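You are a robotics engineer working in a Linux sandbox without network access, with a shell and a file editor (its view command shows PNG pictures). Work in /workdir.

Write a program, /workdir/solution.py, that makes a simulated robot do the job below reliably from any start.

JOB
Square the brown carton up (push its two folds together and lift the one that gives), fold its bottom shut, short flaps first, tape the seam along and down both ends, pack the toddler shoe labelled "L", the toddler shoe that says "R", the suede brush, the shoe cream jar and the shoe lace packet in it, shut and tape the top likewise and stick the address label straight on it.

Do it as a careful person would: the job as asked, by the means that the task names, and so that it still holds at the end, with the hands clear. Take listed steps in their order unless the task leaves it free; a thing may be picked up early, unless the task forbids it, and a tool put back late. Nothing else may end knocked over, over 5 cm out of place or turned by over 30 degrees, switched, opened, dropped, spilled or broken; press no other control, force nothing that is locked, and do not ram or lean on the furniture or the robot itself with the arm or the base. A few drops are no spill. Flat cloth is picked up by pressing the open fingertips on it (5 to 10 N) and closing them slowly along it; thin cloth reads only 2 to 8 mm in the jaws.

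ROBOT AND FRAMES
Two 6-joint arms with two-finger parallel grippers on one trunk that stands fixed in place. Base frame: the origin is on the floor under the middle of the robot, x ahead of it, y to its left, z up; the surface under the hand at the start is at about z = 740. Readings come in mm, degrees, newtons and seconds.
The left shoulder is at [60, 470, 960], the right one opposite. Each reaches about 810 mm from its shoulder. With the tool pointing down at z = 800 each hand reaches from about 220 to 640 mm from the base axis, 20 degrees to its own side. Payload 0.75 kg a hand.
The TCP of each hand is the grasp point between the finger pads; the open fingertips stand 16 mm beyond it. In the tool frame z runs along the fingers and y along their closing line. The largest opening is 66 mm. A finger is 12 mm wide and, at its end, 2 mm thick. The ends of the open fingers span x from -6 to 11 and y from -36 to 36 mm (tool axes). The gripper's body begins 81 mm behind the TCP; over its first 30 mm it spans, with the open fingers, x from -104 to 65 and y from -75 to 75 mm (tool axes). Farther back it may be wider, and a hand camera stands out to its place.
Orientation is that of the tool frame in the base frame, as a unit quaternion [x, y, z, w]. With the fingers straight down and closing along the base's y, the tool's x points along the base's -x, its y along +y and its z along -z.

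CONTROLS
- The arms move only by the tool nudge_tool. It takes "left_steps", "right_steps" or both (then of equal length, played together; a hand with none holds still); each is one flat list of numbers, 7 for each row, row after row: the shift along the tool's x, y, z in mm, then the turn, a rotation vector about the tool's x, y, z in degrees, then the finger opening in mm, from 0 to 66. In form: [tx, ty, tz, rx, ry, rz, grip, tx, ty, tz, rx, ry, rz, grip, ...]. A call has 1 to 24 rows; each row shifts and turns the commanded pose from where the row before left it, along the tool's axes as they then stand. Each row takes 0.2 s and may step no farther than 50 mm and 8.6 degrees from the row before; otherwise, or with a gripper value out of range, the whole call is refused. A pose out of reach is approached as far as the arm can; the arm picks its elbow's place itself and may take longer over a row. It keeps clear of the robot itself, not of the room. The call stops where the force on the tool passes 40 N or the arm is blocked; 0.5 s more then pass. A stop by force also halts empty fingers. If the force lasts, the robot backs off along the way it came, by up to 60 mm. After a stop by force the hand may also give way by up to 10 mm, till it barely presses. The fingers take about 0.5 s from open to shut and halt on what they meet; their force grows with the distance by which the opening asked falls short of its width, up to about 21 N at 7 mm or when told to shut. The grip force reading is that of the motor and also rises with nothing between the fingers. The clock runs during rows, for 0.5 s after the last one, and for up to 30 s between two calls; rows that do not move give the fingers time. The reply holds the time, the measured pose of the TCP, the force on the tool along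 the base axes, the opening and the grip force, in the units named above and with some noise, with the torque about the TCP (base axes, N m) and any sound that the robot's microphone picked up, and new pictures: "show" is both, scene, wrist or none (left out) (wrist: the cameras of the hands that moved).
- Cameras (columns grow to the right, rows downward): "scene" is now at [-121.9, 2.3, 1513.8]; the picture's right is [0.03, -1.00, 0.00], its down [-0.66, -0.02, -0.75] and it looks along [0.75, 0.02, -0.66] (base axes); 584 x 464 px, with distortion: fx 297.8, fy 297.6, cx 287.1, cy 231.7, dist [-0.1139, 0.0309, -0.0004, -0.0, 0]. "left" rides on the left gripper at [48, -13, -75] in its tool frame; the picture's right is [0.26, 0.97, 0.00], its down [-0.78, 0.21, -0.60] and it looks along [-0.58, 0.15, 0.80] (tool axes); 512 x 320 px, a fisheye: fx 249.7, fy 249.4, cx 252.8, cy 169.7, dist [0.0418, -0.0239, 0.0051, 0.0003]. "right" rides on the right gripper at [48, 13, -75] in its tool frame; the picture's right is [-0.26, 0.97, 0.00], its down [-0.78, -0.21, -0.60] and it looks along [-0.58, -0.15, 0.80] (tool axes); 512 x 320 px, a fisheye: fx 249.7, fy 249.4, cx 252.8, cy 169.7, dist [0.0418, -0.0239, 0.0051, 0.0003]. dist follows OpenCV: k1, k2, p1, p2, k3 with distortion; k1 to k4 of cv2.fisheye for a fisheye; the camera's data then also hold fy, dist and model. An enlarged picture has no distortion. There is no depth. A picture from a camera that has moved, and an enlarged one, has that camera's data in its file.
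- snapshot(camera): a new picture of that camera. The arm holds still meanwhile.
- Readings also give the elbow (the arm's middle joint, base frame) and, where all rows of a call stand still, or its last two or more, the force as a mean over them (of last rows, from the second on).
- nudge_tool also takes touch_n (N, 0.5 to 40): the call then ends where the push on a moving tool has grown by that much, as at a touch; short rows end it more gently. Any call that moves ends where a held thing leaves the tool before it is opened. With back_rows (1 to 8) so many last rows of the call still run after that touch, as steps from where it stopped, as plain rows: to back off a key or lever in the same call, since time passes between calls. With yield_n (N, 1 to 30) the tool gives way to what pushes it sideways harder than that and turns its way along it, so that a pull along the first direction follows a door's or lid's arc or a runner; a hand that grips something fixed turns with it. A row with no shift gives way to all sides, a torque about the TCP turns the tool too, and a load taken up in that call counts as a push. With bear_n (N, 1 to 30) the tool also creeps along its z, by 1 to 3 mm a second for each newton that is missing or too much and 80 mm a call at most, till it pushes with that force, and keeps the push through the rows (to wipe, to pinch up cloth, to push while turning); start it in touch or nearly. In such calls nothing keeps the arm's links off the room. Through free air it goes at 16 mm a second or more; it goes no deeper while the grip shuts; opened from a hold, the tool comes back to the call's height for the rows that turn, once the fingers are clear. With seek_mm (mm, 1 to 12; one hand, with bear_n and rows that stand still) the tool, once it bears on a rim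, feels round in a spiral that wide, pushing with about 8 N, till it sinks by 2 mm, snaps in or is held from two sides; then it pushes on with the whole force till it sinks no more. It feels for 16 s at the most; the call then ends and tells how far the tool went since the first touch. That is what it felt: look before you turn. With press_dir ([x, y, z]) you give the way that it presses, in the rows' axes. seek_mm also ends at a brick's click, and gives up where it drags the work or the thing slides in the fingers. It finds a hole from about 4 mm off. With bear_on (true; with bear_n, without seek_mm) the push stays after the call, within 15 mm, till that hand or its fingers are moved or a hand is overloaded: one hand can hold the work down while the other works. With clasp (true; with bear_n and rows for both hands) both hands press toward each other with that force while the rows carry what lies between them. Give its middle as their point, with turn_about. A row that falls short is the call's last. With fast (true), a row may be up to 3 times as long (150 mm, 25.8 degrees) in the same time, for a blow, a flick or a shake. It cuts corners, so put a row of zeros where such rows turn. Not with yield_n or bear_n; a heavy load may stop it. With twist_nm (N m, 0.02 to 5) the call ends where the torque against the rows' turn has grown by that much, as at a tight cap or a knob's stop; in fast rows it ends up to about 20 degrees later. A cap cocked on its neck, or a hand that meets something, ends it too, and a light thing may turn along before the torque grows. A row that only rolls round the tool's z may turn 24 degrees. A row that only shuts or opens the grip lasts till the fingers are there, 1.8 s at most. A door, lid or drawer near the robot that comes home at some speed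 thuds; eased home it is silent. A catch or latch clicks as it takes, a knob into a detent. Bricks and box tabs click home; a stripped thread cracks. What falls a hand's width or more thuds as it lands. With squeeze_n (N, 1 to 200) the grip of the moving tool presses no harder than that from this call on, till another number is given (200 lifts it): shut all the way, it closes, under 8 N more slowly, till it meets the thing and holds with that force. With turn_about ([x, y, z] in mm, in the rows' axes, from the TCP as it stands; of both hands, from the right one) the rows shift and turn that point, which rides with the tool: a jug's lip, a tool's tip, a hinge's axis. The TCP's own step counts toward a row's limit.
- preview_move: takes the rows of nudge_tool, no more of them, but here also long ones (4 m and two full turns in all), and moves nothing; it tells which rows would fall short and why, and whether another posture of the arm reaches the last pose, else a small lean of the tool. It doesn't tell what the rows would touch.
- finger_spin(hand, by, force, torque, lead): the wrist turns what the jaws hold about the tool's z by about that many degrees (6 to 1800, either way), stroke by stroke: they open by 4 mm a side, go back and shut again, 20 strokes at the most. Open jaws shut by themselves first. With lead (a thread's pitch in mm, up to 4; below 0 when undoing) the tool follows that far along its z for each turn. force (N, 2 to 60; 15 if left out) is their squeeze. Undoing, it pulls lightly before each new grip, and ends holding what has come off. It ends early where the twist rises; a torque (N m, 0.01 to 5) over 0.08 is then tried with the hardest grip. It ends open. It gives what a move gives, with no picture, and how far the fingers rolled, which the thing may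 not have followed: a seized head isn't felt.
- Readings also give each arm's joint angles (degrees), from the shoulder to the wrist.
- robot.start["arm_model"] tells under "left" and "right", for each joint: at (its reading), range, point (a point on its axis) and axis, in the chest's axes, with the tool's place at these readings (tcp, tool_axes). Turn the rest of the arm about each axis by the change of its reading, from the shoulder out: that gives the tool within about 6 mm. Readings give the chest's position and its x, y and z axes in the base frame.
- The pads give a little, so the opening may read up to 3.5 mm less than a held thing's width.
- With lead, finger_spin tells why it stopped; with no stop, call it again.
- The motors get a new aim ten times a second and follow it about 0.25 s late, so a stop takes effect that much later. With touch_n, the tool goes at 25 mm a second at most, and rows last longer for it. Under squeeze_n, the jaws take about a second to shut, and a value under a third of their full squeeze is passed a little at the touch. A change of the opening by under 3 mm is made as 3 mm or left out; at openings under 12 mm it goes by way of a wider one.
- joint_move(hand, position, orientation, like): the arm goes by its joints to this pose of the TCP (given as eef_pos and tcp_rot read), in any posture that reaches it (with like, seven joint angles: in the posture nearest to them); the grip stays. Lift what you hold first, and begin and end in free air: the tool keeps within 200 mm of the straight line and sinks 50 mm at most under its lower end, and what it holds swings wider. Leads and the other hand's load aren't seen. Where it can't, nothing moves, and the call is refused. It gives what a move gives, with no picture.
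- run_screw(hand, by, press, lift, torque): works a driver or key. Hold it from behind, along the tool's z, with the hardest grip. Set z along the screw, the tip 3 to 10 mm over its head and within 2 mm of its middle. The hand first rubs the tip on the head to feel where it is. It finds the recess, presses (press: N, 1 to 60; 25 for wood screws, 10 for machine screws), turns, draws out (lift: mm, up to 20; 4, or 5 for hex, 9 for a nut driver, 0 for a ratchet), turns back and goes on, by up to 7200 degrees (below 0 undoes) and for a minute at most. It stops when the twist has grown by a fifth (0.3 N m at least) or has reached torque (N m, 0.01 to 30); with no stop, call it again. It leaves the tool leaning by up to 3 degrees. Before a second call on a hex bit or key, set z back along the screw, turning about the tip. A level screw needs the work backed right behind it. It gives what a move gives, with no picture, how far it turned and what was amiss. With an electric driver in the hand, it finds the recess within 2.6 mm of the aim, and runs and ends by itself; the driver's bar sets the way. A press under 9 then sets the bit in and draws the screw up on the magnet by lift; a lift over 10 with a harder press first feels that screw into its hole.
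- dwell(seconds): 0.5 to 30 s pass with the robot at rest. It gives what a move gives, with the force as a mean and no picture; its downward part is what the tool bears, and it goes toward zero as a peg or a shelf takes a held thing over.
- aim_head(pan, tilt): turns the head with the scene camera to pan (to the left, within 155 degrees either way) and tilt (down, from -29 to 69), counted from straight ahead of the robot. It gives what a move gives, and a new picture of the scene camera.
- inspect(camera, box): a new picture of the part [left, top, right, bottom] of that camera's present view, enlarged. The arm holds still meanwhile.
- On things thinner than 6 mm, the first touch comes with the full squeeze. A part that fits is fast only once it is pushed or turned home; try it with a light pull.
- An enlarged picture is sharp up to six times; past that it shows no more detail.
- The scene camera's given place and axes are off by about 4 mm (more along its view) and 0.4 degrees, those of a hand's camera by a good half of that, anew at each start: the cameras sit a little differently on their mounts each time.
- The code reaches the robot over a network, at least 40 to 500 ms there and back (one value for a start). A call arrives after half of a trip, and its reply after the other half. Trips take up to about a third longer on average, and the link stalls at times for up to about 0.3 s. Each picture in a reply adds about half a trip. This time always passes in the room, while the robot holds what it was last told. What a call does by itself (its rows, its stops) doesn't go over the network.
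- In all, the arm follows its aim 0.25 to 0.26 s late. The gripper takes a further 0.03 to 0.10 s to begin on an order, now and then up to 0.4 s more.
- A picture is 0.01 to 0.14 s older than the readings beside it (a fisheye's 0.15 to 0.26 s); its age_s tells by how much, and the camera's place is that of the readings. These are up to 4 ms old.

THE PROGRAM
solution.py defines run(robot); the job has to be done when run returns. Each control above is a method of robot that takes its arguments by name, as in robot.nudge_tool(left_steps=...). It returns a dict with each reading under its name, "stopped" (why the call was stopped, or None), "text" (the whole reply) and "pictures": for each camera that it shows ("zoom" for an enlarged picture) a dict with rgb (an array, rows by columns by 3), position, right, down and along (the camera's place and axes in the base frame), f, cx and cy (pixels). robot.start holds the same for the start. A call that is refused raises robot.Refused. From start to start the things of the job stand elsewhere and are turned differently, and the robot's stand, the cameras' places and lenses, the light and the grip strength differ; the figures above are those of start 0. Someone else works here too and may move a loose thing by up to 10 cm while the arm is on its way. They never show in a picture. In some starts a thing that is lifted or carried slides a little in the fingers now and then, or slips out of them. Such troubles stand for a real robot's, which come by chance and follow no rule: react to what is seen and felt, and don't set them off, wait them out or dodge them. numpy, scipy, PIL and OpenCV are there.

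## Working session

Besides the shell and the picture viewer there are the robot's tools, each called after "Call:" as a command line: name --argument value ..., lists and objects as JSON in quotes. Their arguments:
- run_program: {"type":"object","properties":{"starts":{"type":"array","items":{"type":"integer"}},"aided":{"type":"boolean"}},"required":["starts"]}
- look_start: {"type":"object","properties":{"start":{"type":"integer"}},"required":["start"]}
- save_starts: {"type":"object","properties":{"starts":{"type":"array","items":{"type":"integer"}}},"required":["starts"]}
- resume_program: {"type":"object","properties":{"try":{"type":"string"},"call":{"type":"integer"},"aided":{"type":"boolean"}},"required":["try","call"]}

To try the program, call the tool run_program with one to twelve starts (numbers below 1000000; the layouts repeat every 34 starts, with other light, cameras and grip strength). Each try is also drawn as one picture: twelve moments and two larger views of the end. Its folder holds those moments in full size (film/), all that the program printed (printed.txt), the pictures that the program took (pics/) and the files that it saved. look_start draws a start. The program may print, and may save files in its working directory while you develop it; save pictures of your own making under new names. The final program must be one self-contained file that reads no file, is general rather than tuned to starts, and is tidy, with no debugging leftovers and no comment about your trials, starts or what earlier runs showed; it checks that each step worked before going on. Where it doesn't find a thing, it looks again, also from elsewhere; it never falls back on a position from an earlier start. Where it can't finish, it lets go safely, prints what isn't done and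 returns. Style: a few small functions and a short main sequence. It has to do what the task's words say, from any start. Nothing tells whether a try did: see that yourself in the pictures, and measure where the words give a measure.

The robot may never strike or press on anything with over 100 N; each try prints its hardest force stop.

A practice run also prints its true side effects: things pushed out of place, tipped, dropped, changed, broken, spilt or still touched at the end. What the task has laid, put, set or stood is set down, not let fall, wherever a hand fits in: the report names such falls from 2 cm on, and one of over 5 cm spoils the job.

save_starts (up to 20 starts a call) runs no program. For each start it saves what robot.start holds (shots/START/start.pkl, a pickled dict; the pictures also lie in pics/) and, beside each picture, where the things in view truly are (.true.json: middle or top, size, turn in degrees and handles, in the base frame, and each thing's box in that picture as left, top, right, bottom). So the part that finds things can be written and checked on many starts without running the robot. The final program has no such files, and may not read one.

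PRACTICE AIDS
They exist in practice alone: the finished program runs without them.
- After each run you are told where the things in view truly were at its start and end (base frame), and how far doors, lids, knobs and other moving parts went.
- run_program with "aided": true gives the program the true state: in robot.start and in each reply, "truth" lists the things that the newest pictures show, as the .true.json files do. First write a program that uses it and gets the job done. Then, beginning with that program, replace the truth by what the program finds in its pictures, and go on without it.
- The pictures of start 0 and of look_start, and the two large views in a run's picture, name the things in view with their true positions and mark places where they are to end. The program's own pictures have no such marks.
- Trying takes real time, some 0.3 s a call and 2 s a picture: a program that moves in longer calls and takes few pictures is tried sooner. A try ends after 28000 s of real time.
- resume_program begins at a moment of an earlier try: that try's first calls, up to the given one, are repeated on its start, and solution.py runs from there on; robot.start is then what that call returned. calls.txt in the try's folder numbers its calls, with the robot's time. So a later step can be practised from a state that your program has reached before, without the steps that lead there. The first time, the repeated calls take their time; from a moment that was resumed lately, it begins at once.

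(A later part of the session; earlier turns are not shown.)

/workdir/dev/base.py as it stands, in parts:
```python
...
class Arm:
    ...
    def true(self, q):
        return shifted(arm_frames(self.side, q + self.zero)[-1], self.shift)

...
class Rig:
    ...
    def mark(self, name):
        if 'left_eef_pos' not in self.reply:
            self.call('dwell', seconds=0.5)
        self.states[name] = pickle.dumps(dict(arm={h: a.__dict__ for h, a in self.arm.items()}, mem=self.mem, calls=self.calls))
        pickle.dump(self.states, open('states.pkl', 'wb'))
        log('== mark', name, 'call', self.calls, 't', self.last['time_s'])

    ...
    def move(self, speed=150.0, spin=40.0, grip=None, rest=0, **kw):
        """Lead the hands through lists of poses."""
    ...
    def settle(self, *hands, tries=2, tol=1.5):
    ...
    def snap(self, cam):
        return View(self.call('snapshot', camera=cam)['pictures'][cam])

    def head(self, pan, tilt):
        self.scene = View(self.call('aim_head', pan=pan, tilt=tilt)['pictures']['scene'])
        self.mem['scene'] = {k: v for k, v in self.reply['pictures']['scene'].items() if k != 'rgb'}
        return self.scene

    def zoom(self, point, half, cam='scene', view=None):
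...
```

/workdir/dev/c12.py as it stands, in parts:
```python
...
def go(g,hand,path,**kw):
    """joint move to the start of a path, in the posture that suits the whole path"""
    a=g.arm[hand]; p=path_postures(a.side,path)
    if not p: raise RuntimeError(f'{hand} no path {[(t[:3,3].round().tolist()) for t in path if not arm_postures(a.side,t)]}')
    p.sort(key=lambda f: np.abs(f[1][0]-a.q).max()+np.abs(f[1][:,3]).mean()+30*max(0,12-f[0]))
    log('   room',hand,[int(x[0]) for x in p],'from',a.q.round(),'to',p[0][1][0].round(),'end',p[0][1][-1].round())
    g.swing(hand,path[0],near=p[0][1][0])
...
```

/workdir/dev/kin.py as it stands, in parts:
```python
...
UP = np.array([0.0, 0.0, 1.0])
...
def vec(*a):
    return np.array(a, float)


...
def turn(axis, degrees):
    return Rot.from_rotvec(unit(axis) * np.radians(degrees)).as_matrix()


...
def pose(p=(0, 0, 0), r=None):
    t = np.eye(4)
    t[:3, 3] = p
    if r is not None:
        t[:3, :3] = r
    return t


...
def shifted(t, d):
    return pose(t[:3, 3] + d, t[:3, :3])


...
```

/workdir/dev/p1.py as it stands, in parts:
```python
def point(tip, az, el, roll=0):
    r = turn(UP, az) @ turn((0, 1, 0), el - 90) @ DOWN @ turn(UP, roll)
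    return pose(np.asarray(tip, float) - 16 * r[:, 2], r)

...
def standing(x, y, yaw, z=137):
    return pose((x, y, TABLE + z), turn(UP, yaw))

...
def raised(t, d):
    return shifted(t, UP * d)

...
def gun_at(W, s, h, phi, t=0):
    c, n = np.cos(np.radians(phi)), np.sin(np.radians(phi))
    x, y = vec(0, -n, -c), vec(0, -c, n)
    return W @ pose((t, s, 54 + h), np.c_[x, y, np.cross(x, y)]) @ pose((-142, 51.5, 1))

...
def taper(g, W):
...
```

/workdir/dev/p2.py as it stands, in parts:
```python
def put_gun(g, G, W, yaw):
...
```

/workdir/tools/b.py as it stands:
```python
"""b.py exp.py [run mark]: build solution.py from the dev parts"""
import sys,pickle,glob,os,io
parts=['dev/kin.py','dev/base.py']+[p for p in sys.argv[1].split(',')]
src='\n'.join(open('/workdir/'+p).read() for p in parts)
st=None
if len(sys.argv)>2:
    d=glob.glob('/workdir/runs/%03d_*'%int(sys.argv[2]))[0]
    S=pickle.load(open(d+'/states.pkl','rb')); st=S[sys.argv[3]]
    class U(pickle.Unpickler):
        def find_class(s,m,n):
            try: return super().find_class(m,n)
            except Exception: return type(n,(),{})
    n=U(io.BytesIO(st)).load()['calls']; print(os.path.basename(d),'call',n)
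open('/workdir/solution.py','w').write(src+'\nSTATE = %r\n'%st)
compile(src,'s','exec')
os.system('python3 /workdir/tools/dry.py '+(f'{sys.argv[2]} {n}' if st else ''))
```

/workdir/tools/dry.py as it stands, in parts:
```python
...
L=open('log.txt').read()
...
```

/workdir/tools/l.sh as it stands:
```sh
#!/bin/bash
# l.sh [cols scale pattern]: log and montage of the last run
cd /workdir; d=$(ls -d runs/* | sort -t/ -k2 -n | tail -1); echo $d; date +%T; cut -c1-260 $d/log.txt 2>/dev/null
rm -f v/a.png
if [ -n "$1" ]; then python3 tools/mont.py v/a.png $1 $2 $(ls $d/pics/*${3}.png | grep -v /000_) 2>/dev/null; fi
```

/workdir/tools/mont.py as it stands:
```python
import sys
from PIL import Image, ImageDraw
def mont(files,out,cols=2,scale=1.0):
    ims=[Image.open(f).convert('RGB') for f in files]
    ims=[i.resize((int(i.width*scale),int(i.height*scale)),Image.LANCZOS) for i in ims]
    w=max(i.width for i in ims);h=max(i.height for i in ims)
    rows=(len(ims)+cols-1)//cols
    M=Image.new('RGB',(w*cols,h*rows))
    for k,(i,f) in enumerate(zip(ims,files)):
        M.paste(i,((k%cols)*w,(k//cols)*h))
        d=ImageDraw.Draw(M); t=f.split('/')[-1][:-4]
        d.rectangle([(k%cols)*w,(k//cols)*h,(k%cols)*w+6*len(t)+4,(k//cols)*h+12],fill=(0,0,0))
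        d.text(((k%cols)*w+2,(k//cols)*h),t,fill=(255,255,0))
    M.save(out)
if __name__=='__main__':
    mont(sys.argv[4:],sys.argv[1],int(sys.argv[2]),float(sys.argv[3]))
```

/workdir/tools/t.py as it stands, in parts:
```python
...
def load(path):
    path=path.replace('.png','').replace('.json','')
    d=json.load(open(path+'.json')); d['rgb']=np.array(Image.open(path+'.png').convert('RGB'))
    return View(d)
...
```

Call:
resume_program --try "057_start12" --call 345 --aided true

```text
start 12: the program ran to its end; ended at 743 s after 31 calls; force stops 0; side effects: pc carton back top is still touched; pc gun is still touched; picture: runs/059_start12/film.png
truly, at the start (base frame, mm): brown carton middle [441.0, 100.0, 742.0], turned -90.0 degrees; toddler shoe middle [371.0, 385.0, 762.0], turned 0.0 degrees; brown carton inside top [396.0, 100.0, 828.0], turned -90.0 degrees; toddler shoe middle [669.0, 396.0, 762.0], turned -71.0 degrees; suede brush middle [504.0, 267.0, 754.0], turned -34.0 degrees; shoe cream jar middle [558.0, 453.0, 759.0], turned -73.0 degrees; shoe lace packet middle [606.0, 263.0, 751.0], turned -88.0 degrees; address label middle [511.0, -450.0, 815.0], turned -90.0 degrees; brown carton back bottom flap middle [347.0, -70.0, 752.0], turned to 0.0 degrees (shut 90.0, open 0.0); brown carton back wall middle [441.0, -70.0, 752.0], turned to 178.0 degrees (shut 90.0, open 0.0); brown carton front bottom flap middle [347.0, 100.0, 742.0], turned to 0.0 degrees (shut 90.0, open 0.0); brown carton back top flap middle [535.0, -70.0, 752.0], turned to 0.0 degrees (shut 90.0, open 0.0); brown carton left bottom flap middle [351.0, 135.0, 749.0], turned to 0.0 degrees (shut 90.0, open 0.0); brown carton left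 wall middle [441.0, 135.0, 749.0], turned to 2.0 degrees (shut 90.0, open 0.0); red tape gun middle [455.0, -298.0, 769.0], turned 5.0 degrees; brown carton front top flap middle [535.0, 100.0, 742.0], turned to 0.0 degrees (shut 90.0, open 0.0)
truly, at the end (base frame, mm): brown carton middle [334.0, -67.0, 792.0], turned 151.0 degrees; address label middle [511.0, -450.0, 815.0], turned -90.0 degrees; brown carton back top flap middle [391.0, 50.0, 843.0], turned to 90.1 degrees (shut 90.0, open 0.0); brown carton back wall middle [412.0, 88.0, 792.0], turned to 92.3 degrees (shut 90.0, open 0.0); red tape gun middle [347.0, 31.0, 1070.0], turned 2.0 degrees; brown carton left top flap middle [441.0, -28.0, 839.0], turned to 89.9 degrees (shut 90.0, open 0.0); brown carton front top flap middle [355.0, -29.0, 843.0], turned to 90.1 degrees (shut 90.0, open 0.0); brown carton right top flap middle [305.0, 49.0, 839.0], turned to 89.9 degrees (shut 90.0, open 0.0); brown carton left wall middle [480.0, -48.0, 792.0], turned to 87.7 degrees (shut 90.0, open 0.0); brown carton right bottom flap middle [305.0, 49.0, 745.0], turned to 89.7 degrees (shut 90.0, open 0.0); brown carton right wall middle [266.0, 69.0, 792.0], turned to 87.7 degrees (shut 90.0, open 0.0); carton leaflet middle [785.0, 0.0, 873.0], turned -90.0 degrees
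truly, parts that move: brown carton back bottom flap turns from 90 (shut) to 0 (open) degrees: 0 at the start, 0 to 0 on the way, 0 at the end; brown carton back wall turns from 90 (shut) to 0 (open) degrees: 178 at the start, 92.3 to 178 on the way, 92.3 at the end; brown carton front bottom flap turns from 90 (shut) to 0 (open) degrees: 0 at the start, 0 to 0 on the way, 0 at the end; brown carton back top flap turns from 90 (shut) to 0 (open) degrees: 0 at the start, 0 to 90.2 on the way, 90.1 at the end; brown carton left bottom flap turns from 90 (shut) to 0 (open) degrees: 0 at the start, 0 to 89.7 on the way, 89.7 at the end; brown carton left wall turns from 90 (shut) to 0 (open) degrees: 2 at the start, 2 to 87.7 on the way, 87.7 at the end; brown carton front top flap turns from 90 (shut) to 0 (open) degrees: 0 at the start, 0 to 90.3 on the way, 90.1 at the end; brown carton right top flap turns from 90 (shut) to 0 (open) degrees: 90 at the start, 89.9 to 90 on the way, 89.9 at the end
```

```bash
cd /workdir; tools/l.sh 5 0.5 _zoom | cut -c1-220 | grep -v "room\|yaw"
```

```text
runs/059_start12
00:52:38
  # 346 (-165, -50, 8) roller [  -1.6 -164.8  -52.9] dq [ 0.2  0.3  0.  -0.6 -0.3  0.3] w 21.8 q3 87.2  [None]
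  # 349 (-98, -50, 8) roller [  -1.  -117.   -45.5] dq [-0.9 -0.2 -0.2 -0.5 -0.7 -2. ] w 22.4 q3 94.5  [None]
  # 350 (-98, -25, 8) roller [   2.5 -114.9  -18.7] dq [-0.7 -0.1 -0.5 -0.  -0.6 -2.4] w 22.6 q3 91.7  [None]
  # 351 (-98, -2, 8) roller [   4.6 -107.     7. ] dq [-0.5 -0.1 -0.9 -0.1 -0.1 -0.8] w 22.6 q3 88.7  [None]
  # 352 (-85, -2, 14) roller [  5.  -89.   10.7] dq [-0.1 -0.9  0.   0.2 -0.9 -0.6] w 21.8 q3 93.4  ['rip']
  # 353 (-50, -2, 15) roller [  6.2 -53.3  10.5] dq [-0.2 -0.8 -0.3  0.3 -0.6 -0.9] w 21.8 q3 95.1  ['rip']
  # 354 (-15, -2, 16) roller [  5.8 -19.6  11. ] dq [-0.2 -0.9 -0.1 -0.4 -0.8 -0.7] w 21.8 q3 96.4  ['rip']
  # 358 (30, -2, 18) roller [ 3. 30. 11.] dq [-0.1 -1.3 -0.   0.2 -0.3 -0.5] w 21.8 q3 96.3  ['rip, rip']
  # 359 (75, -2, 20) roller [ 6.6 69.5 11. ] dq [-0.1 -0.3 -1.1 -0.5  0.2 -1.3] w 21.8 q3 93.2  ['rip, rip']
  # 360 (110, -2, 20) roller [  8.  104.6  11. ] dq [-0.2 -0.3 -0.9 -0.7 -0.3 -1.5] w 21.8 q3 90.9  ['rip']
  # 361 (128, 0, 30) roller [  5.2 122.6  10.4] dq [-0.3 -0.5 -0.5 -0.4 -0.3 -1.4] w 21.8 q3 85.8  [None]
  # 362 (148, 6, 45) roller [  0.3 148.    6.3] dq [ 0.   0.5 -0.9  0.4  0.4 -0.6] w 21.8 q3 74.6  [None]
== mark corner call 364 t 720.0
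  # 365 (148, -10, 76) roller [ -1.3 148.5 -10.8] dq [-0.   0.7 -1.4  0.7  0.4 -1. ] w 21.8 q3 55.8  [None]
  # 366 (118, -14, 76) roller [  0.5 132.1 -14.3] dq [ 1.1  0.2 -1.1  0.6 -0.2 -0.4] w 22.9 q3 65.0  ['rip']
  # 367 (116, -28, 73) roller [  1.  129.3 -25.2] dq [ 1.   0.2 -1.2  0.2  0.1 -0.3] w 23.4 q3 67.1  ['rip']
  # 368 (114, -42, 70) roller [  1.1 126.7 -40.9] dq [ 1.  -0.2 -0.5  0.2 -0.3  0.1] w 23.7 q3 70.0  ['snap, rip']
  # 370 (114, -50, 68) roller [  1.  125.9 -46. ] dq [ 1.   0.1 -1.2  0.3  0.3 -0.4] w 23.7 q3 70.5  [None]
  # 372 (160, -50, 60) roller [  0.9 160.  -46.8] dq [ 0.   0.1 -0.5  0.2  0.1 -0.7] w 23.7 q3 65.4  [None]
  # 373 (200, -45, 45) roller [  0.5 196.3 -43.3] dq [-0.2  0.5 -0.8  0.2  0.3 -1.3] w 23.4 q3 66.9  [None]
  # 374 (60, 70, 10) roller [ 4.6 61.  76.7] dq [ 0.2  0.1 -0.9 -0.   0.  -0.2] w 22.1 q3 84.7  ['snap']
     375  741.3 Ft=90 Kt=90 Kw=92 Lt=90 Lw=88 Rb=90 Rt=90 Rw=88 [334, -67, 792] y151 t90 t[785, 0, 873] y-90 t0
== mark end call 376 t 742.9
```

View /workdir/v/a.png

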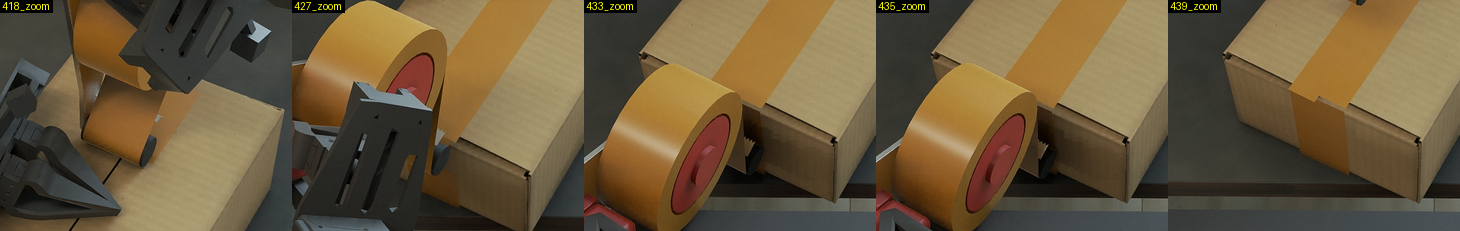

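```bash
cd /workdir
cat > dev/m.py <<'EOF'
def main(g):
    g.mem['show'] = 1
    W = standing(375, 10, 61.5, 52)
    step = taper(g, W)
    step((-160, -38, -6), speed=60); g.settle('right')
    for s in (-122, -112, -102, -92):
        step((s, -38, -6), rest=2)
        if g.reply.get('heard'): break
    g.snap('left')
    step((s, -25, -6))
    step((s, -12, -6))
    step((s, -2, -4))
    step((s, 6, 4), (-85, -2, 14))
    step((-85, 40, 14))
    step((-85, 100, 14), speed=80)
    g.move(right=shifted(g.R.aim, vec(-30, -200, 0)))
    g.move(left=[raised(g.L.aim, 60)])
    go(g, 'left', [point((560, -20, 930), -50, 75)])
    g.snap('left'); g.snap('scene')
EOF
python3 tools/b.py $(cat P),dev/m.py 58 wall | cut -c1-700
```

```text
DRY FAIL RuntimeError('left no path [[557.0, -17.0, 945.0]]') [(741, "go(g, 'left', [point((560, -20, 930), -50, 75)])"), (412, "if not p: raise RuntimeError(f'{hand} no path {[(t[:3,3].round().tolist()) for t in path if not arm_")]

058_start12 call 348
```

```bash
cd /workdir; cat > dev/m.py <<'EOF'
def main(g):
    g.mem['show'] = 1
    W = standing(375, 10, 61.5, 52)
    step = taper(g, W)
    step((-160, -38, -6), speed=60); g.settle('right')
    for s in (-122, -112, -102, -92):
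        step((s, -38, -6), rest=2)
        if g.reply.get('heard'): break
    g.snap('right')
    step((s, -25, -6))
    step((s, -12, -6))
    step((s, -2, -4))
    step((s, 6, 4), (-85, -2, 14))
    step((-85, 30, 14))
    step((-200, 40, 0), (-215, -30, -5), speed=80)
    g.snap('right')
EOF
python3 tools/b.py $(cat P),dev/m.py 58 wall | cut -c1-700
```

```text
dry ok

058_start12 call 348
```

Call:
resume_program --try "058_start12" --call 348 --aided true

```text
start 12: the program ran to its end; ended at 715 s after 16 calls; force stops 0; side effects: pc carton front top is still touched; pc gun is still touched; pc carton back top is still touched; pc gun does not stay where it was left; picture: runs/060_start12/film.png
truly, at the start (base frame, mm): brown carton middle [441.0, 100.0, 742.0], turned -90.0 degrees; toddler shoe middle [371.0, 385.0, 762.0], turned 0.0 degrees; brown carton inside top [396.0, 100.0, 828.0], turned -90.0 degrees; toddler shoe middle [669.0, 396.0, 762.0], turned -71.0 degrees; suede brush middle [504.0, 267.0, 754.0], turned -34.0 degrees; shoe cream jar middle [558.0, 453.0, 759.0], turned -73.0 degrees; shoe lace packet middle [606.0, 263.0, 751.0], turned -88.0 degrees; address label middle [511.0, -450.0, 815.0], turned -90.0 degrees; brown carton back bottom flap middle [347.0, -70.0, 752.0], turned to 0.0 degrees (shut 90.0, open 0.0); brown carton back wall middle [441.0, -70.0, 752.0], turned to 178.0 degrees (shut 90.0, open 0.0); brown carton front bottom flap middle [347.0, 100.0, 742.0], turned to 0.0 degrees (shut 90.0, open 0.0); brown carton back top flap middle [535.0, -70.0, 752.0], turned to 0.0 degrees (shut 90.0, open 0.0); brown carton left bottom flap middle [351.0, 135.0, 749.0], turned to 0.0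 degrees (shut 90.0, open 0.0); brown carton left wall middle [441.0, 135.0, 749.0], turned to 2.0 degrees (shut 90.0, open 0.0); red tape gun middle [455.0, -298.0, 769.0], turned 5.0 degrees; brown carton front top flap middle [535.0, 100.0, 742.0], turned to 0.0 degrees (shut 90.0, open 0.0)
truly, at the end (base frame, mm): brown carton middle [334.0, -67.0, 792.0], turned 151.0 degrees; address label middle [511.0, -450.0, 815.0], turned -90.0 degrees; brown carton right top flap middle [305.0, 49.0, 839.0], turned to 90.0 degrees (shut 90.0, open 0.0); brown carton front top flap middle [355.0, -29.0, 843.0], turned to 90.3 degrees (shut 90.0, open 0.0); brown carton back top flap middle [391.0, 50.0, 843.0], turned to 90.0 degrees (shut 90.0, open 0.0); red tape gun middle [622.0, -126.0, 949.0], turned 167.0 degrees; brown carton right wall middle [266.0, 69.0, 792.0], turned to 87.7 degrees (shut 90.0, open 0.0); brown carton left top flap middle [441.0, -28.0, 839.0], turned to 90.0 degrees (shut 90.0, open 0.0); brown carton back wall middle [412.0, 88.0, 792.0], turned to 92.3 degrees (shut 90.0, open 0.0); brown carton left wall middle [480.0, -47.0, 792.0], turned to 87.7 degrees (shut 90.0, open 0.0); carton leaflet middle [785.0, 0.0, 873.0], turned -90.0 degrees; label feeder middle [537.0, -450.0, 777.0], turned -90.0 degrees
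truly, parts that move: brown carton back bottom flap turns from 90 (shut) to 0 (open) degrees: 0 at the start, 0 to 0 on the way, 0 at the end; brown carton back wall turns from 90 (shut) to 0 (open) degrees: 178 at the start, 92.3 to 178 on the way, 92.3 at the end; brown carton front bottom flap turns from 90 (shut) to 0 (open) degrees: 0 at the start, 0 to 0 on the way, 0 at the end; brown carton back top flap turns from 90 (shut) to 0 (open) degrees: 0 at the start, 0 to 90.1 on the way, 90 at the end; brown carton left bottom flap turns from 90 (shut) to 0 (open) degrees: 0 at the start, 0 to 0 on the way, 0 at the end; brown carton left wall turns from 90 (shut) to 0 (open) degrees: 2 at the start, 2 to 87.7 on the way, 87.7 at the end; brown carton front top flap turns from 90 (shut) to 0 (open) degrees: 0 at the start, 0 to 90.3 on the way, 90.3 at the end; brown carton right top flap turns from 90 (shut) to 0 (open) degrees: 90 at the start, 90 to 90 on the way, 90 at the end
```

```bash
cd /workdir; tools/l.sh 2 1.2 _right | cut -c1-220 | grep -v "room\|yaw"
```

```text
runs/060_start12
00:55:53
  # 349 (-160, -38, -6) roller [   2.5 -161.2  -34.4] dq [-0.1  0.1 -0.7  0.   0.3 -0. ] w 21.8 q3 74.8 [-0.9  1.7 -2.2] [None]
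  # 352 (-122, -38, -6) roller [  -5.7 -129.4  -40.1] dq [-0.5 -0.1  0.3 -1.1  0.1 -0.2] w 21.8 q3 82.4 [-3.4  5.2 -1.5] [None]
  # 353 (-112, -38, -6) roller [  -5.3 -125.7  -41. ] dq [-0.6 -0.1  0.2 -1.2 -0.4 -0.7] w 21.8 q3 83.9 [-3.1  6.3 -1.7] [None]
  # 354 (-102, -38, -6) roller [  -5.4 -118.3  -39. ] dq [-0.8 -0.3  0.1 -1.3 -0.4 -1. ] w 22.4 q3 85.3 [-3.1 13.8 -1.8] [None]
  # 355 (-92, -38, -6) roller [  -5.2 -110.1  -39.2] dq [-0.8 -0.3  0.1 -1.4 -0.6 -1.3] w 23.1 q3 86.7 [-7.3 23.1 -2.2] [None]
  # 357 (-92, -25, -6) roller [  -1.9 -109.1  -24.2] dq [-0.6 -0.1 -0.4 -1.4 -0.4 -0.9] w 23.1 q3 84.9 [-7.5 23.5 -2.1] [None]
  # 358 (-92, -12, -6) roller [  -1.2 -108.6  -11.3] dq [-0.6  0.  -0.6 -1.6 -0.5 -0.7] w 23.1 q3 83.3 [-5.3 23.6 -2.4] [None]
  # 359 (-92, -2, -4) roller [   3.3 -104.2    5.7] dq [-0.7 -0.2 -0.7  0.1 -0.2 -1.3] w 23.4 q3 83.2 [-6.8 22.9 -0.9] [None]
  # 360 (-85, -2, 14) roller [  5.9 -88.8  10.2] dq [-0.1 -0.7 -0.2  0.3 -0.9 -0.7] w 21.8 q3 93.2 [0.3 2.7 3.7] ['rip']
  # 361 (-85, 30, 14) roller [  3.  -86.2  33.4] dq [-0.  -0.  -0.2  0.2 -0.5 -0.4] w 21.8 q3 89.0 [0.1 3.8 3.6] [None]
  # 362 (-215, -30, -5) roller [  -0.4 -216.2  -33.1] dq [ 0.   0.3 -0.1 -0.2 -0.2 -0.1] w 21.8 q3 63.2 [-1.6  2.2  5. ] ['snap']
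== mark end call 364 t 715.0
```

View /workdir/v/a.png

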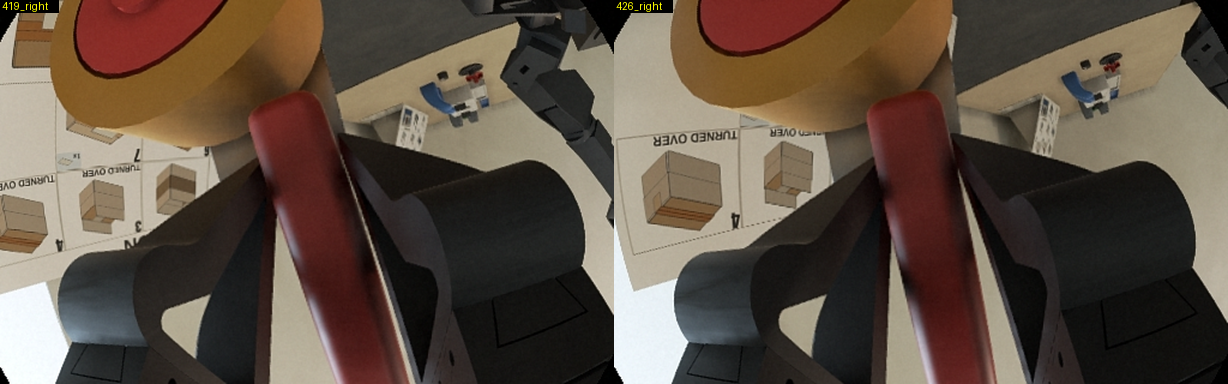

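```bash
cd /workdir; cat > dev/m.py <<'EOF'
def main(g):
    g.mem['show'] = 0
    W = standing(375, 10, 61.5, 52)
    step = taper(g, W)
    step((-160, -36, -2, 3), speed=60); g.settle('right')
    for s in (-95, -85, -75, -65, -55):
        step((s, -36, -2, 3), rest=2)
        if g.reply.get('heard'): break
    g.mem['show'] = 1
    step((s, -22, -2))
    step((s, -12, -2))
    step((-125, -10, 4))
    step((-128, 8, 10), (-112, -2, 14))
    step((-85, -2, 14))
    step((-85, 30, 14))
    step((-200, 40, 0), speed=80)
EOF
python3 tools/b.py $(cat P),dev/m.py 58 wall | cut -c1-700
```

```text
dry ok

058_start12 call 348
```

Call:
resume_program --try "058_start12" --call 348 --aided true

```text
start 12: the program ran to its end; ended at 711 s after 12 calls; force stops 0; side effects: pc carton front top is still touched; pc gun is still touched; pc carton back top is still touched; picture: runs/061_start12/film.png
truly, at the start (base frame, mm): brown carton middle [441.0, 100.0, 742.0], turned -90.0 degrees; toddler shoe middle [371.0, 385.0, 762.0], turned 0.0 degrees; brown carton inside top [396.0, 100.0, 828.0], turned -90.0 degrees; toddler shoe middle [669.0, 396.0, 762.0], turned -71.0 degrees; suede brush middle [504.0, 267.0, 754.0], turned -34.0 degrees; shoe cream jar middle [558.0, 453.0, 759.0], turned -73.0 degrees; shoe lace packet middle [606.0, 263.0, 751.0], turned -88.0 degrees; address label middle [511.0, -450.0, 815.0], turned -90.0 degrees; brown carton back bottom flap middle [347.0, -70.0, 752.0], turned to 0.0 degrees (shut 90.0, open 0.0); brown carton back wall middle [441.0, -70.0, 752.0], turned to 178.0 degrees (shut 90.0, open 0.0); brown carton front bottom flap middle [347.0, 100.0, 742.0], turned to 0.0 degrees (shut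 90.0, open 0.0); brown carton back top flap middle [535.0, -70.0, 752.0], turned to 0.0 degrees (shut 90.0, open 0.0); brown carton left bottom flap middle [351.0, 135.0, 749.0], turned to 0.0 degrees (shut 90.0, open 0.0); brown carton left wall middle [441.0, 135.0, 749.0], turned to 2.0 degrees (shut 90.0, open 0.0); red tape gun middle [455.0, -298.0, 769.0], turned 5.0 degrees; brown carton front top flap middle [535.0, 100.0, 742.0], turned to 0.0 degrees (shut 90.0, open 0.0)
truly, at the end (base frame, mm): brown carton middle [334.0, -67.0, 792.0], turned 151.0 degrees; address label middle [511.0, -450.0, 815.0], turned -90.0 degrees; brown carton right top flap middle [305.0, 49.0, 839.0], turned to 90.0 degrees (shut 90.0, open 0.0); brown carton front top flap middle [355.0, -29.0, 843.0], turned to 90.3 degrees (shut 90.0, open 0.0); brown carton back top flap middle [391.0, 50.0, 843.0], turned to 90.1 degrees (shut 90.0, open 0.0); red tape gun middle [598.0, -115.0, 1025.0], turned -75.0 degrees; brown carton right wall middle [266.0, 69.0, 792.0], turned to 87.7 degrees (shut 90.0, open 0.0); brown carton left top flap middle [441.0, -28.0, 839.0], turned to 90.0 degrees (shut 90.0, open 0.0); brown carton back wall middle [412.0, 88.0, 792.0], turned to 92.3 degrees (shut 90.0, open 0.0); brown carton left wall middle [480.0, -47.0, 792.0], turned to 87.7 degrees (shut 90.0, open 0.0); carton leaflet middle [785.0, 0.0, 873.0], turned -90.0 degrees
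truly, parts that move: brown carton back bottom flap turns from 90 (shut) to 0 (open) degrees: 0 at the start, 0 to 0 on the way, 0 at the end; brown carton back wall turns from 90 (shut) to 0 (open) degrees: 178 at the start, 92.3 to 178 on the way, 92.3 at the end; brown carton front bottom flap turns from 90 (shut) to 0 (open) degrees: 0 at the start, 0 to 0 on the way, 0 at the end; brown carton back top flap turns from 90 (shut) to 0 (open) degrees: 0 at the start, 0 to 90.1 on the way, 90.1 at the end; brown carton left bottom flap turns from 90 (shut) to 0 (open) degrees: 0 at the start, 0 to 0 on the way, 0 at the end; brown carton left wall turns from 90 (shut) to 0 (open) degrees: 2 at the start, 2 to 87.7 on the way, 87.7 at the end; brown carton front top flap turns from 90 (shut) to 0 (open) degrees: 0 at the start, 0 to 90.3 on the way, 90.3 at the end; brown carton right top flap turns from 90 (shut) to 0 (open) degrees: 90 at the start, 90 to 90 on the way, 90 at the end
```

```bash
cd /workdir; tools/l.sh | cut -c1-220 | grep -v "room\|yaw"
```

```text
runs/061_start12
00:58:23
  # 349 (-160, -36, -2, 3) roller [   6.3 -161.3  -31.1] dq [-0.1  0.1 -0.9  0.4  0.4 -0.4] w 21.8 q3 77.0  [None]
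  # 352 (-95, -36, -2, 3) roller [  -1.5 -113.7  -37.1] dq [-0.9 -0.3  0.2 -0.7 -0.6 -2. ] w 22.6 q3 87.8  [None]
  # 353 (-85, -36, -2, 3) roller [  -1.1 -105.1  -37.2] dq [-0.9 -0.2  0.2 -0.8 -0.7 -2.2] w 23.4 q3 89.0  ['rip']
  # 354 (-85, -22, -2) roller [  -3.6 -102.1  -23.1] dq [-0.7 -0.  -0.1 -1.4 -0.4 -1.4] w 23.9 q3 88.0 [-9.6 30.  -3.8] [None]
  # 355 (-85, -12, -2) roller [  -1.3 -102.4  -10.5] dq [-0.6 -0.1 -0.1 -1.  -0.7 -1.5] w 23.9 q3 86.9 [-9.1 28.5 -4.2] [None]
  # 356 (-125, -10, 4) roller [   2.  -128.3   -2.4] dq [-0.1 -0.5 -0.1  0.3 -0.1 -0.6] w 21.8 q3 85.3 [ 2.2  4.6 -2.5] [None]
  # 357 (-112, -2, 14) roller [   0.9 -123.6    4. ] dq [-0.6 -0.2 -0.3 -0.4 -0.3 -1.3] w 21.8 q3 91.2 [ 1.3  4.3 -1. ] [None]
  # 358 (-85, -2, 14) roller [   1.8 -100.6    7.7] dq [-0.6 -0.7  0.1 -0.7 -0.9 -1.9] w 22.9 q3 93.5 [-3.9 21.6 -1.8] ['rip']
  # 359 (-85, 30, 14) roller [  3.1 -85.7  33.1] dq [ 0.1  0.4 -0.8 -0.5  0.2  0.3] w 21.8 q3 88.4 [5.4 3.8 3.3] ['rip']
  # 360 (-200, 40, 0) roller [  -0.2 -203.2   40.6] dq [-0.1 -0.2  0.3 -0.2 -0.6  0. ] w 21.8 q3 62.3 [2.5 2.4 4.1] ['snap']
== mark end call 360 t 710.5
```

```bash
cd /workdir; cat > dev/m.py <<'EOF'
def main(g):
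    g.mem['show'] = 1
    W = standing(375, 10, 61.5, 52)
    step = taper(g, W)
    step((-160, -38, -4, 3), speed=60); g.settle('right')
    step((-85, -38, -4, 3), rest=1)
    step((-75, -38, -4, 3), rest=1)
    step((-65, -38, -4, 3), rest=1)
    step((-65, -26, -4, 3))
    step((-65, -14, -4, 3))
    step((-140, -8, 4), (-136, 16, 10), (-112, 14, 14))
    step((-112, -2, 14))
    step((-85, -2, 14))
    step((-85, 30, 14))
    step((-200, 40, 0), speed=80)
    G = pose((459, -297, 769), turn(UP, 4))
    g.move(right=gun_at(W, -185, 80, 12) @ g.mem['hold'])
    put_gun(g, G, W, 0)
    go(g, 'right', [W @ point((-10, -190, 120), 40, 70)])
    g.snap('right')
EOF
python3 tools/b.py $(cat P),dev/m.py 58 wall | cut -c1-700
```

```text
JUMP right [  27.1   16.1  128.5  -27.9   19.8 -130.1] [  28.2   17.7  131.7  -52.5   14.6 -104.6]
JUMP right [  28.2   17.7  131.7  -52.5   14.6 -104.6] [ 29.3  20.1 134.7 -90.8  14.  -65.1]
JUMP right [ 29.3  20.1 134.7 -90.8  14.  -65.1] [  30.6   23.3  137.2 -119.7   19.6  -34.8]
JUMP right [ 33.   10.2 141.3 -95.2  17.4 -58.4] [ 33.    4.2 139.6 -72.2  18.1 -82.4]
dry ok
room right [-8, -8] from [  33.   -5.  136.  -42.   25. -115.] to [ 32.  56.  26.  19.  90. -68.] end [ 32.  56.  26.  19.  90. -68.]
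058_start12 call 348
```

```bash
cd /workdir; sed -i 's/W @ point((-10, -190, 120), 40, 70)/W @ point((-60, -185, 60), 20, 55)/' dev/m.py; python3 tools/b.py $(cat P),dev/m.py 58 wall | cut -c1-700 | tail -3
```

```text
dry ok
room right [35, 35] from [  33.   -5.  136.  -42.   25. -115.] to [ 27.  34.  84.  40.  47. -79.] end [ 27.  34.  84.  40.  47. -79.]
058_start12 call 348
```

Call:
resume_program --try "058_start12" --call 348 --aided true

```text
start 12: the program ran to its end; ended at 737 s after 24 calls; force stops 0; side effects: pc carton front top is still touched; pc carton back top is still touched; picture: runs/062_start12/film.png
truly, at the start (base frame, mm): brown carton middle [441.0, 100.0, 742.0], turned -90.0 degrees; toddler shoe middle [371.0, 385.0, 762.0], turned 0.0 degrees; brown carton inside top [396.0, 100.0, 828.0], turned -90.0 degrees; toddler shoe middle [669.0, 396.0, 762.0], turned -71.0 degrees; suede brush middle [504.0, 267.0, 754.0], turned -34.0 degrees; shoe cream jar middle [558.0, 453.0, 759.0], turned -73.0 degrees; shoe lace packet middle [606.0, 263.0, 751.0], turned -88.0 degrees; address label middle [511.0, -450.0, 815.0], turned -90.0 degrees; brown carton back bottom flap middle [347.0, -70.0, 752.0], turned to 0.0 degrees (shut 90.0, open 0.0); brown carton back wall middle [441.0, -70.0, 752.0], turned to 178.0 degrees (shut 90.0, open 0.0); brown carton front bottom flap middle [347.0, 100.0, 742.0], turned to 0.0 degrees (shut 90.0, open 0.0); brown carton back top flap middle [535.0, -70.0, 752.0], turned to 0.0 degrees (shut 90.0, open 0.0); brown carton left bottom flap middle [351.0, 135.0, 749.0], turned to 0.0 degrees (shut 90.0, open 0.0); brown carton left wall middle [441.0, 135.0,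 749.0], turned to 2.0 degrees (shut 90.0, open 0.0); red tape gun middle [455.0, -298.0, 769.0], turned 5.0 degrees; brown carton front top flap middle [535.0, 100.0, 742.0], turned to 0.0 degrees (shut 90.0, open 0.0)
truly, at the end (base frame, mm): brown carton middle [334.0, -67.0, 792.0], turned 151.0 degrees; address label middle [511.0, -450.0, 815.0], turned -90.0 degrees; brown carton right top flap middle [304.0, 49.0, 839.0], turned to 90.0 degrees (shut 90.0, open 0.0); brown carton front top flap middle [355.0, -29.0, 843.0], turned to 90.3 degrees (shut 90.0, open 0.0); brown carton back top flap middle [391.0, 50.0, 843.0], turned to 90.0 degrees (shut 90.0, open 0.0); brown carton right wall middle [266.0, 69.0, 792.0], turned to 87.7 degrees (shut 90.0, open 0.0); brown carton left top flap middle [441.0, -28.0, 839.0], turned to 90.0 degrees (shut 90.0, open 0.0); brown carton back wall middle [411.0, 88.0, 792.0], turned to 92.3 degrees (shut 90.0, open 0.0); brown carton left wall middle [480.0, -48.0, 792.0], turned to 87.7 degrees (shut 90.0, open 0.0); red tape gun middle [465.0, -296.0, 769.0], turned 3.0 degrees; carton leaflet middle [785.0, 0.0, 873.0], turned -90.0 degrees; label feeder middle [537.0, -450.0, 777.0], turned -90.0 degrees
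truly, parts that move: brown carton back bottom flap turns from 90 (shut) to 0 (open) degrees: 0 at the start, 0 to 0 on the way, 0 at the end; brown carton back wall turns from 90 (shut) to 0 (open) degrees: 178 at the start, 92.3 to 178 on the way, 92.3 at the end; brown carton front bottom flap turns from 90 (shut) to 0 (open) degrees: 0 at the start, 0 to 0 on the way, 0 at the end; brown carton back top flap turns from 90 (shut) to 0 (open) degrees: 0 at the start, 0 to 90.1 on the way, 90 at the end; brown carton left bottom flap turns from 90 (shut) to 0 (open) degrees: 0 at the start, 0 to 0 on the way, 0 at the end; brown carton left wall turns from 90 (shut) to 0 (open) degrees: 2 at the start, 2 to 87.7 on the way, 87.7 at the end; brown carton front top flap turns from 90 (shut) to 0 (open) degrees: 0 at the start, 0 to 90.3 on the way, 90.3 at the end; brown carton right top flap turns from 90 (shut) to 0 (open) degrees: 90 at the start, 90 to 90 on the way, 90 at the end
```

```bash
cd /workdir; tools/l.sh 1 1.2 _right | cut -c1-220 | grep -v "room\|yaw"
```

```text
runs/062_start12
01:01:30
  # 349 (-160, -38, -4, 3) roller [   5.9 -161.6  -34. ] dq [-0.2  0.2 -0.8  0.2  0.3 -0.3] w 21.8 q3 75.6 [-1.   3.6  0.5] [None]
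  # 352 (-85, -38, -4, 3) roller [   0.4 -103.5  -38.4] dq [-0.8 -0.1 -0.2 -1.  -0.5 -1.8] w 23.7 q3 87.7 [-7.6 29.  -4. ] ['rip']
  # 353 (-75, -38, -4, 3) roller [ -0.4 -97.7 -39.7] dq [-1.  -0.   0.  -0.9 -0.9 -2.3] w 24.4 q3 89.1 [-11.   32.7  -2.6] [None]
  # 354 (-65, -38, -4, 3) roller [  0.1 -92.1 -39.2] dq [-1.2 -0.  -0.1 -0.8 -0.7 -3. ] w 25.2 q3 90.1 [-11.9  39.1   0.7] [None]
  # 355 (-65, -26, -4, 3) roller [  1.8 -90.2 -25.5] dq [-1.   0.  -0.5 -1.3 -0.8 -2.2] w 25.5 q3 88.5 [-12.6  42.1   1.2] ['rip']
  # 356 (-65, -14, -4, 3) roller [  2.4 -90.  -14.3] dq [-1.   0.  -0.4 -0.9 -0.9 -2.9] w 25.5 q3 87.4 [-14.7  42.4  -0.9] ['rip']
  # 357 (-112, 14, 14) roller [   0.6 -111.5   13.5] dq [ 0.   0.2  0.  -0.2 -0.4  0.5] w 21.8 q3 89.5 [ 4.   2.8 -0.4] [None]
  # 358 (-112, -2, 14) roller [   1.  -123.6    1.3] dq [-0.4  0.1 -0.3 -0.6 -0.4 -1.6] w 21.8 q3 91.2 [ 2.7  7.5 -0.2] ['rip']
  # 359 (-85, -2, 14) roller [   1.  -104.9    3.8] dq [-0.7 -0.  -0.3 -2.  -0.8 -1.2] w 22.9 q3 93.1 [-0.7 21.8 -1. ] [None]
  # 360 (-85, 30, 14) roller [  2.1 -85.9  32.5] dq [ 0.1  0.2 -0.4 -0.7 -0.2  0.6] w 21.8 q3 88.8 [5.1 2.6 2.2] [None]
  # 361 (-200, 40, 0) roller [   1.7 -201.7   38.6] dq [ 0.   0.4 -0.3 -0.2 -0.4  0.3] w 21.8 q3 61.7 [4.1 1.4 1.6] [None]
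    red tape gun [466, -297, 769] y3 t0
    red tape gun [465, -296, 769] y3 t0
== mark end call 372 t 736.8
```

View /workdir/v/a.png

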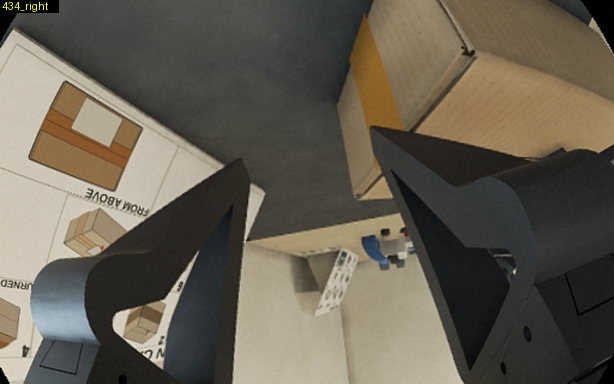

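```bash
cd /workdir
python3 - <<'EOF'
import json,glob
for n in (12,17,3):
    f=glob.glob(f'/workdir/shots/{n}/pics/*scene.true.json')[0]
    d=json.load(open(f)); d=d if isinstance(d,list) else d.get('things',d)
    for t in d:
        if 'label' in t['name'] or 'gun' in t['name']: print(n,json.dumps(t)[:420])
EOF
cat > dev/m.py <<'EOF'
def main(g):
    W = standing(375, 10, 61.5, 52)
    G = pose((459, -297, 769), turn(UP, 4))
    put_gun(g, G, W, 0)
    g.move(left=[raised(g.L.aim, 60), shifted(g.L.aim, vec(0, 150, 120))])
    g.mark('taped')
    g.head(-30, 48)
    g.zoom(vec(520, -450, 800), 110)
    go(g, 'right', [point((470, -450, 890), 0, 65)]); g.snap('right')
    go(g, 'right', [point((430, -450, 815), 0, 20, 90)]); g.snap('right')
    g.head(0, 52); g.zoom(vec(785, 0, 873), 130)
EOF
python3 tools/b.py $(cat P),dev/m.py 59 end | cut -c1-700 | tail -3
```

```text
12 {"name": "address label", "centre": [511.0, -450.0, 815.0], "size": [76.0, 114.0, 0.0], "yaw": -90.0, "tilt": 0, "foot_top_z": [814.0, 816.0], "box": [435, 240, 473, 272]}
12 {"name": "red tape gun", "centre": [455.0, -298.0, 769.0], "size": [307.0, 125.0, 58.0], "yaw": 5.0, "tilt": 0, "foot_top_z": [740.0, 798.0], "handles": [[363.0, -323.0, 769.0]], "box": [372, 234, 430, 333]}
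17 {"name": "address label", "centre": [565.0, -377.0, 815.0], "size": [76.0, 114.0, 0.0], "yaw": -82.0, "tilt": 0, "foot_top_z": [814.0, 816.0], "box": [414, 272, 455, 302]}
17 {"name": "red tape gun", "centre": [587.0, -212.0, 769.0], "size": [307.0, 125.0, 58.0], "yaw": -2.0, "tilt": 0, "foot_top_z": [740.0, 798.0], "handles": [[493.0, -225.0, 769.0]], "box": [352, 253, 390, 335]}
3 {"name": "address label", "centre": [584.0, -511.0, 815.0], "size": [76.0, 114.0, 0.0], "yaw": -126.0, "tilt": 0, "foot_top_z": [814.0, 816.0], "box": [408, 233, 433, 252]}
dry ok
room right [25, -1] from [  33.   -5.  136.  -42.   25. -115.] to [  4.   3. 122.  -3.  30.   6.] end [  4.   3. 122.  -3.  30.   6.] room right [21, 1] from [  3.   3. 122.  -1.  31.   5.] to [  7.  31. 156.   7. -77.  91.] end [  7.  31. 156.   7. -77.  91.]
059_start12 call 376
```

Call:
resume_program --try "059_start12" --call 376 --aided true

```text
start 12: the program ran to its end; ended at 777 s after 18 calls; force stops 0; side effects: none; picture: runs/063_start12/film.png
truly, at the start (base frame, mm): brown carton middle [441.0, 100.0, 742.0], turned -90.0 degrees; toddler shoe middle [371.0, 385.0, 762.0], turned 0.0 degrees; brown carton inside top [396.0, 100.0, 828.0], turned -90.0 degrees; toddler shoe middle [669.0, 396.0, 762.0], turned -71.0 degrees; suede brush middle [504.0, 267.0, 754.0], turned -34.0 degrees; shoe cream jar middle [558.0, 453.0, 759.0], turned -73.0 degrees; shoe lace packet middle [606.0, 263.0, 751.0], turned -88.0 degrees; address label middle [511.0, -450.0, 815.0], turned -90.0 degrees; brown carton back bottom flap middle [347.0, -70.0, 752.0], turned to 0.0 degrees (shut 90.0, open 0.0); brown carton back wall middle [441.0, -70.0, 752.0], turned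 to 178.0 degrees (shut 90.0, open 0.0); brown carton front bottom flap middle [347.0, 100.0, 742.0], turned to 0.0 degrees (shut 90.0, open 0.0); brown carton back top flap middle [535.0, -70.0, 752.0], turned to 0.0 degrees (shut 90.0, open 0.0); brown carton left bottom flap middle [351.0, 135.0, 749.0], turned to 0.0 degrees (shut 90.0, open 0.0); brown carton left wall middle [441.0, 135.0, 749.0], turned to 2.0 degrees (shut 90.0, open 0.0); red tape gun middle [455.0, -298.0, 769.0], turned 5.0 degrees; brown carton front top flap middle [535.0, 100.0, 742.0], turned to 0.0 degrees (shut 90.0, open 0.0)
truly, at the end (base frame, mm): brown carton middle [334.0, -67.0, 792.0], turned 151.0 degrees; address label middle [511.0, -450.0, 815.0], turned -90.0 degrees; label feeder middle [537.0, -450.0, 777.0], turned -90.0 degrees; red tape gun middle [462.0, -295.0, 769.0], turned 3.0 degrees; brown carton back top flap middle [391.0, 50.0, 843.0], turned to 90.1 degrees (shut 90.0, open 0.0); brown carton back wall middle [412.0, 88.0, 792.0], turned to 92.3 degrees (shut 90.0, open 0.0); brown carton right top flap middle [305.0, 49.0, 839.0], turned to 89.9 degrees (shut 90.0, open 0.0); brown carton right wall middle [266.0, 69.0, 792.0], turned to 87.7 degrees (shut 90.0, open 0.0); brown carton left top flap middle [441.0, -28.0, 839.0], turned to 89.9 degrees (shut 90.0, open 0.0); brown carton front top flap middle [355.0, -29.0, 843.0], turned to 90.0 degrees (shut 90.0, open 0.0); middle side bar middle [620.0, -678.0, 760.0], turned -90.0 degrees; top side bar middle [620.0, -738.0, 759.0], turned -90.0 degrees; middle side bar middle [620.0, -798.0, 760.0], turned 90.0 degrees; rack post middle [760.0, -693.0, 807.0], turned -90.0 degrees; carton leaflet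 middle [785.0, 0.0, 873.0], turned -90.0 degrees; rack post middle [760.0, -743.0, 807.0], turned -90.0 degrees
truly, parts that move: brown carton back bottom flap turns from 90 (shut) to 0 (open) degrees: 0 at the start, 0 to 0 on the way, 0 at the end; brown carton back wall turns from 90 (shut) to 0 (open) degrees: 178 at the start, 92.3 to 178 on the way, 92.3 at the end; brown carton front bottom flap turns from 90 (shut) to 0 (open) degrees: 0 at the start, 0 to 0 on the way, 0 at the end; brown carton back top flap turns from 90 (shut) to 0 (open) degrees: 0 at the start, 0 to 90.2 on the way, 90.1 at the end; brown carton left bottom flap turns from 90 (shut) to 0 (open) degrees: 0 at the start, 0 to 0 on the way, 0 at the end; brown carton left wall turns from 90 (shut) to 0 (open) degrees: 2 at the start, 2 to 87.7 on the way, 87.7 at the end; brown carton front top flap turns from 90 (shut) to 0 (open) degrees: 0 at the start, 0 to 90.3 on the way, 90 at the end; brown carton right top flap turns from 90 (shut) to 0 (open) degrees: 90 at the start, 89.9 to 90 on the way, 89.9 at the end
```

```bash
cd /workdir; tools/l.sh | cut -c1-220 | grep -v "room\|yaw"; d=$(ls -d runs/063*); python3 tools/mont.py v/a.png 2 1.1 $(ls $d/pics/*zoom.png $d/pics/*right.png)
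```

```text
runs/063_start12
01:04:37
    red tape gun [462, -296, 769] y3 t0
    red tape gun [462, -295, 769] y3 t0
== mark taped call 385 t 765.4
== mark end call 394 t 777.2
```

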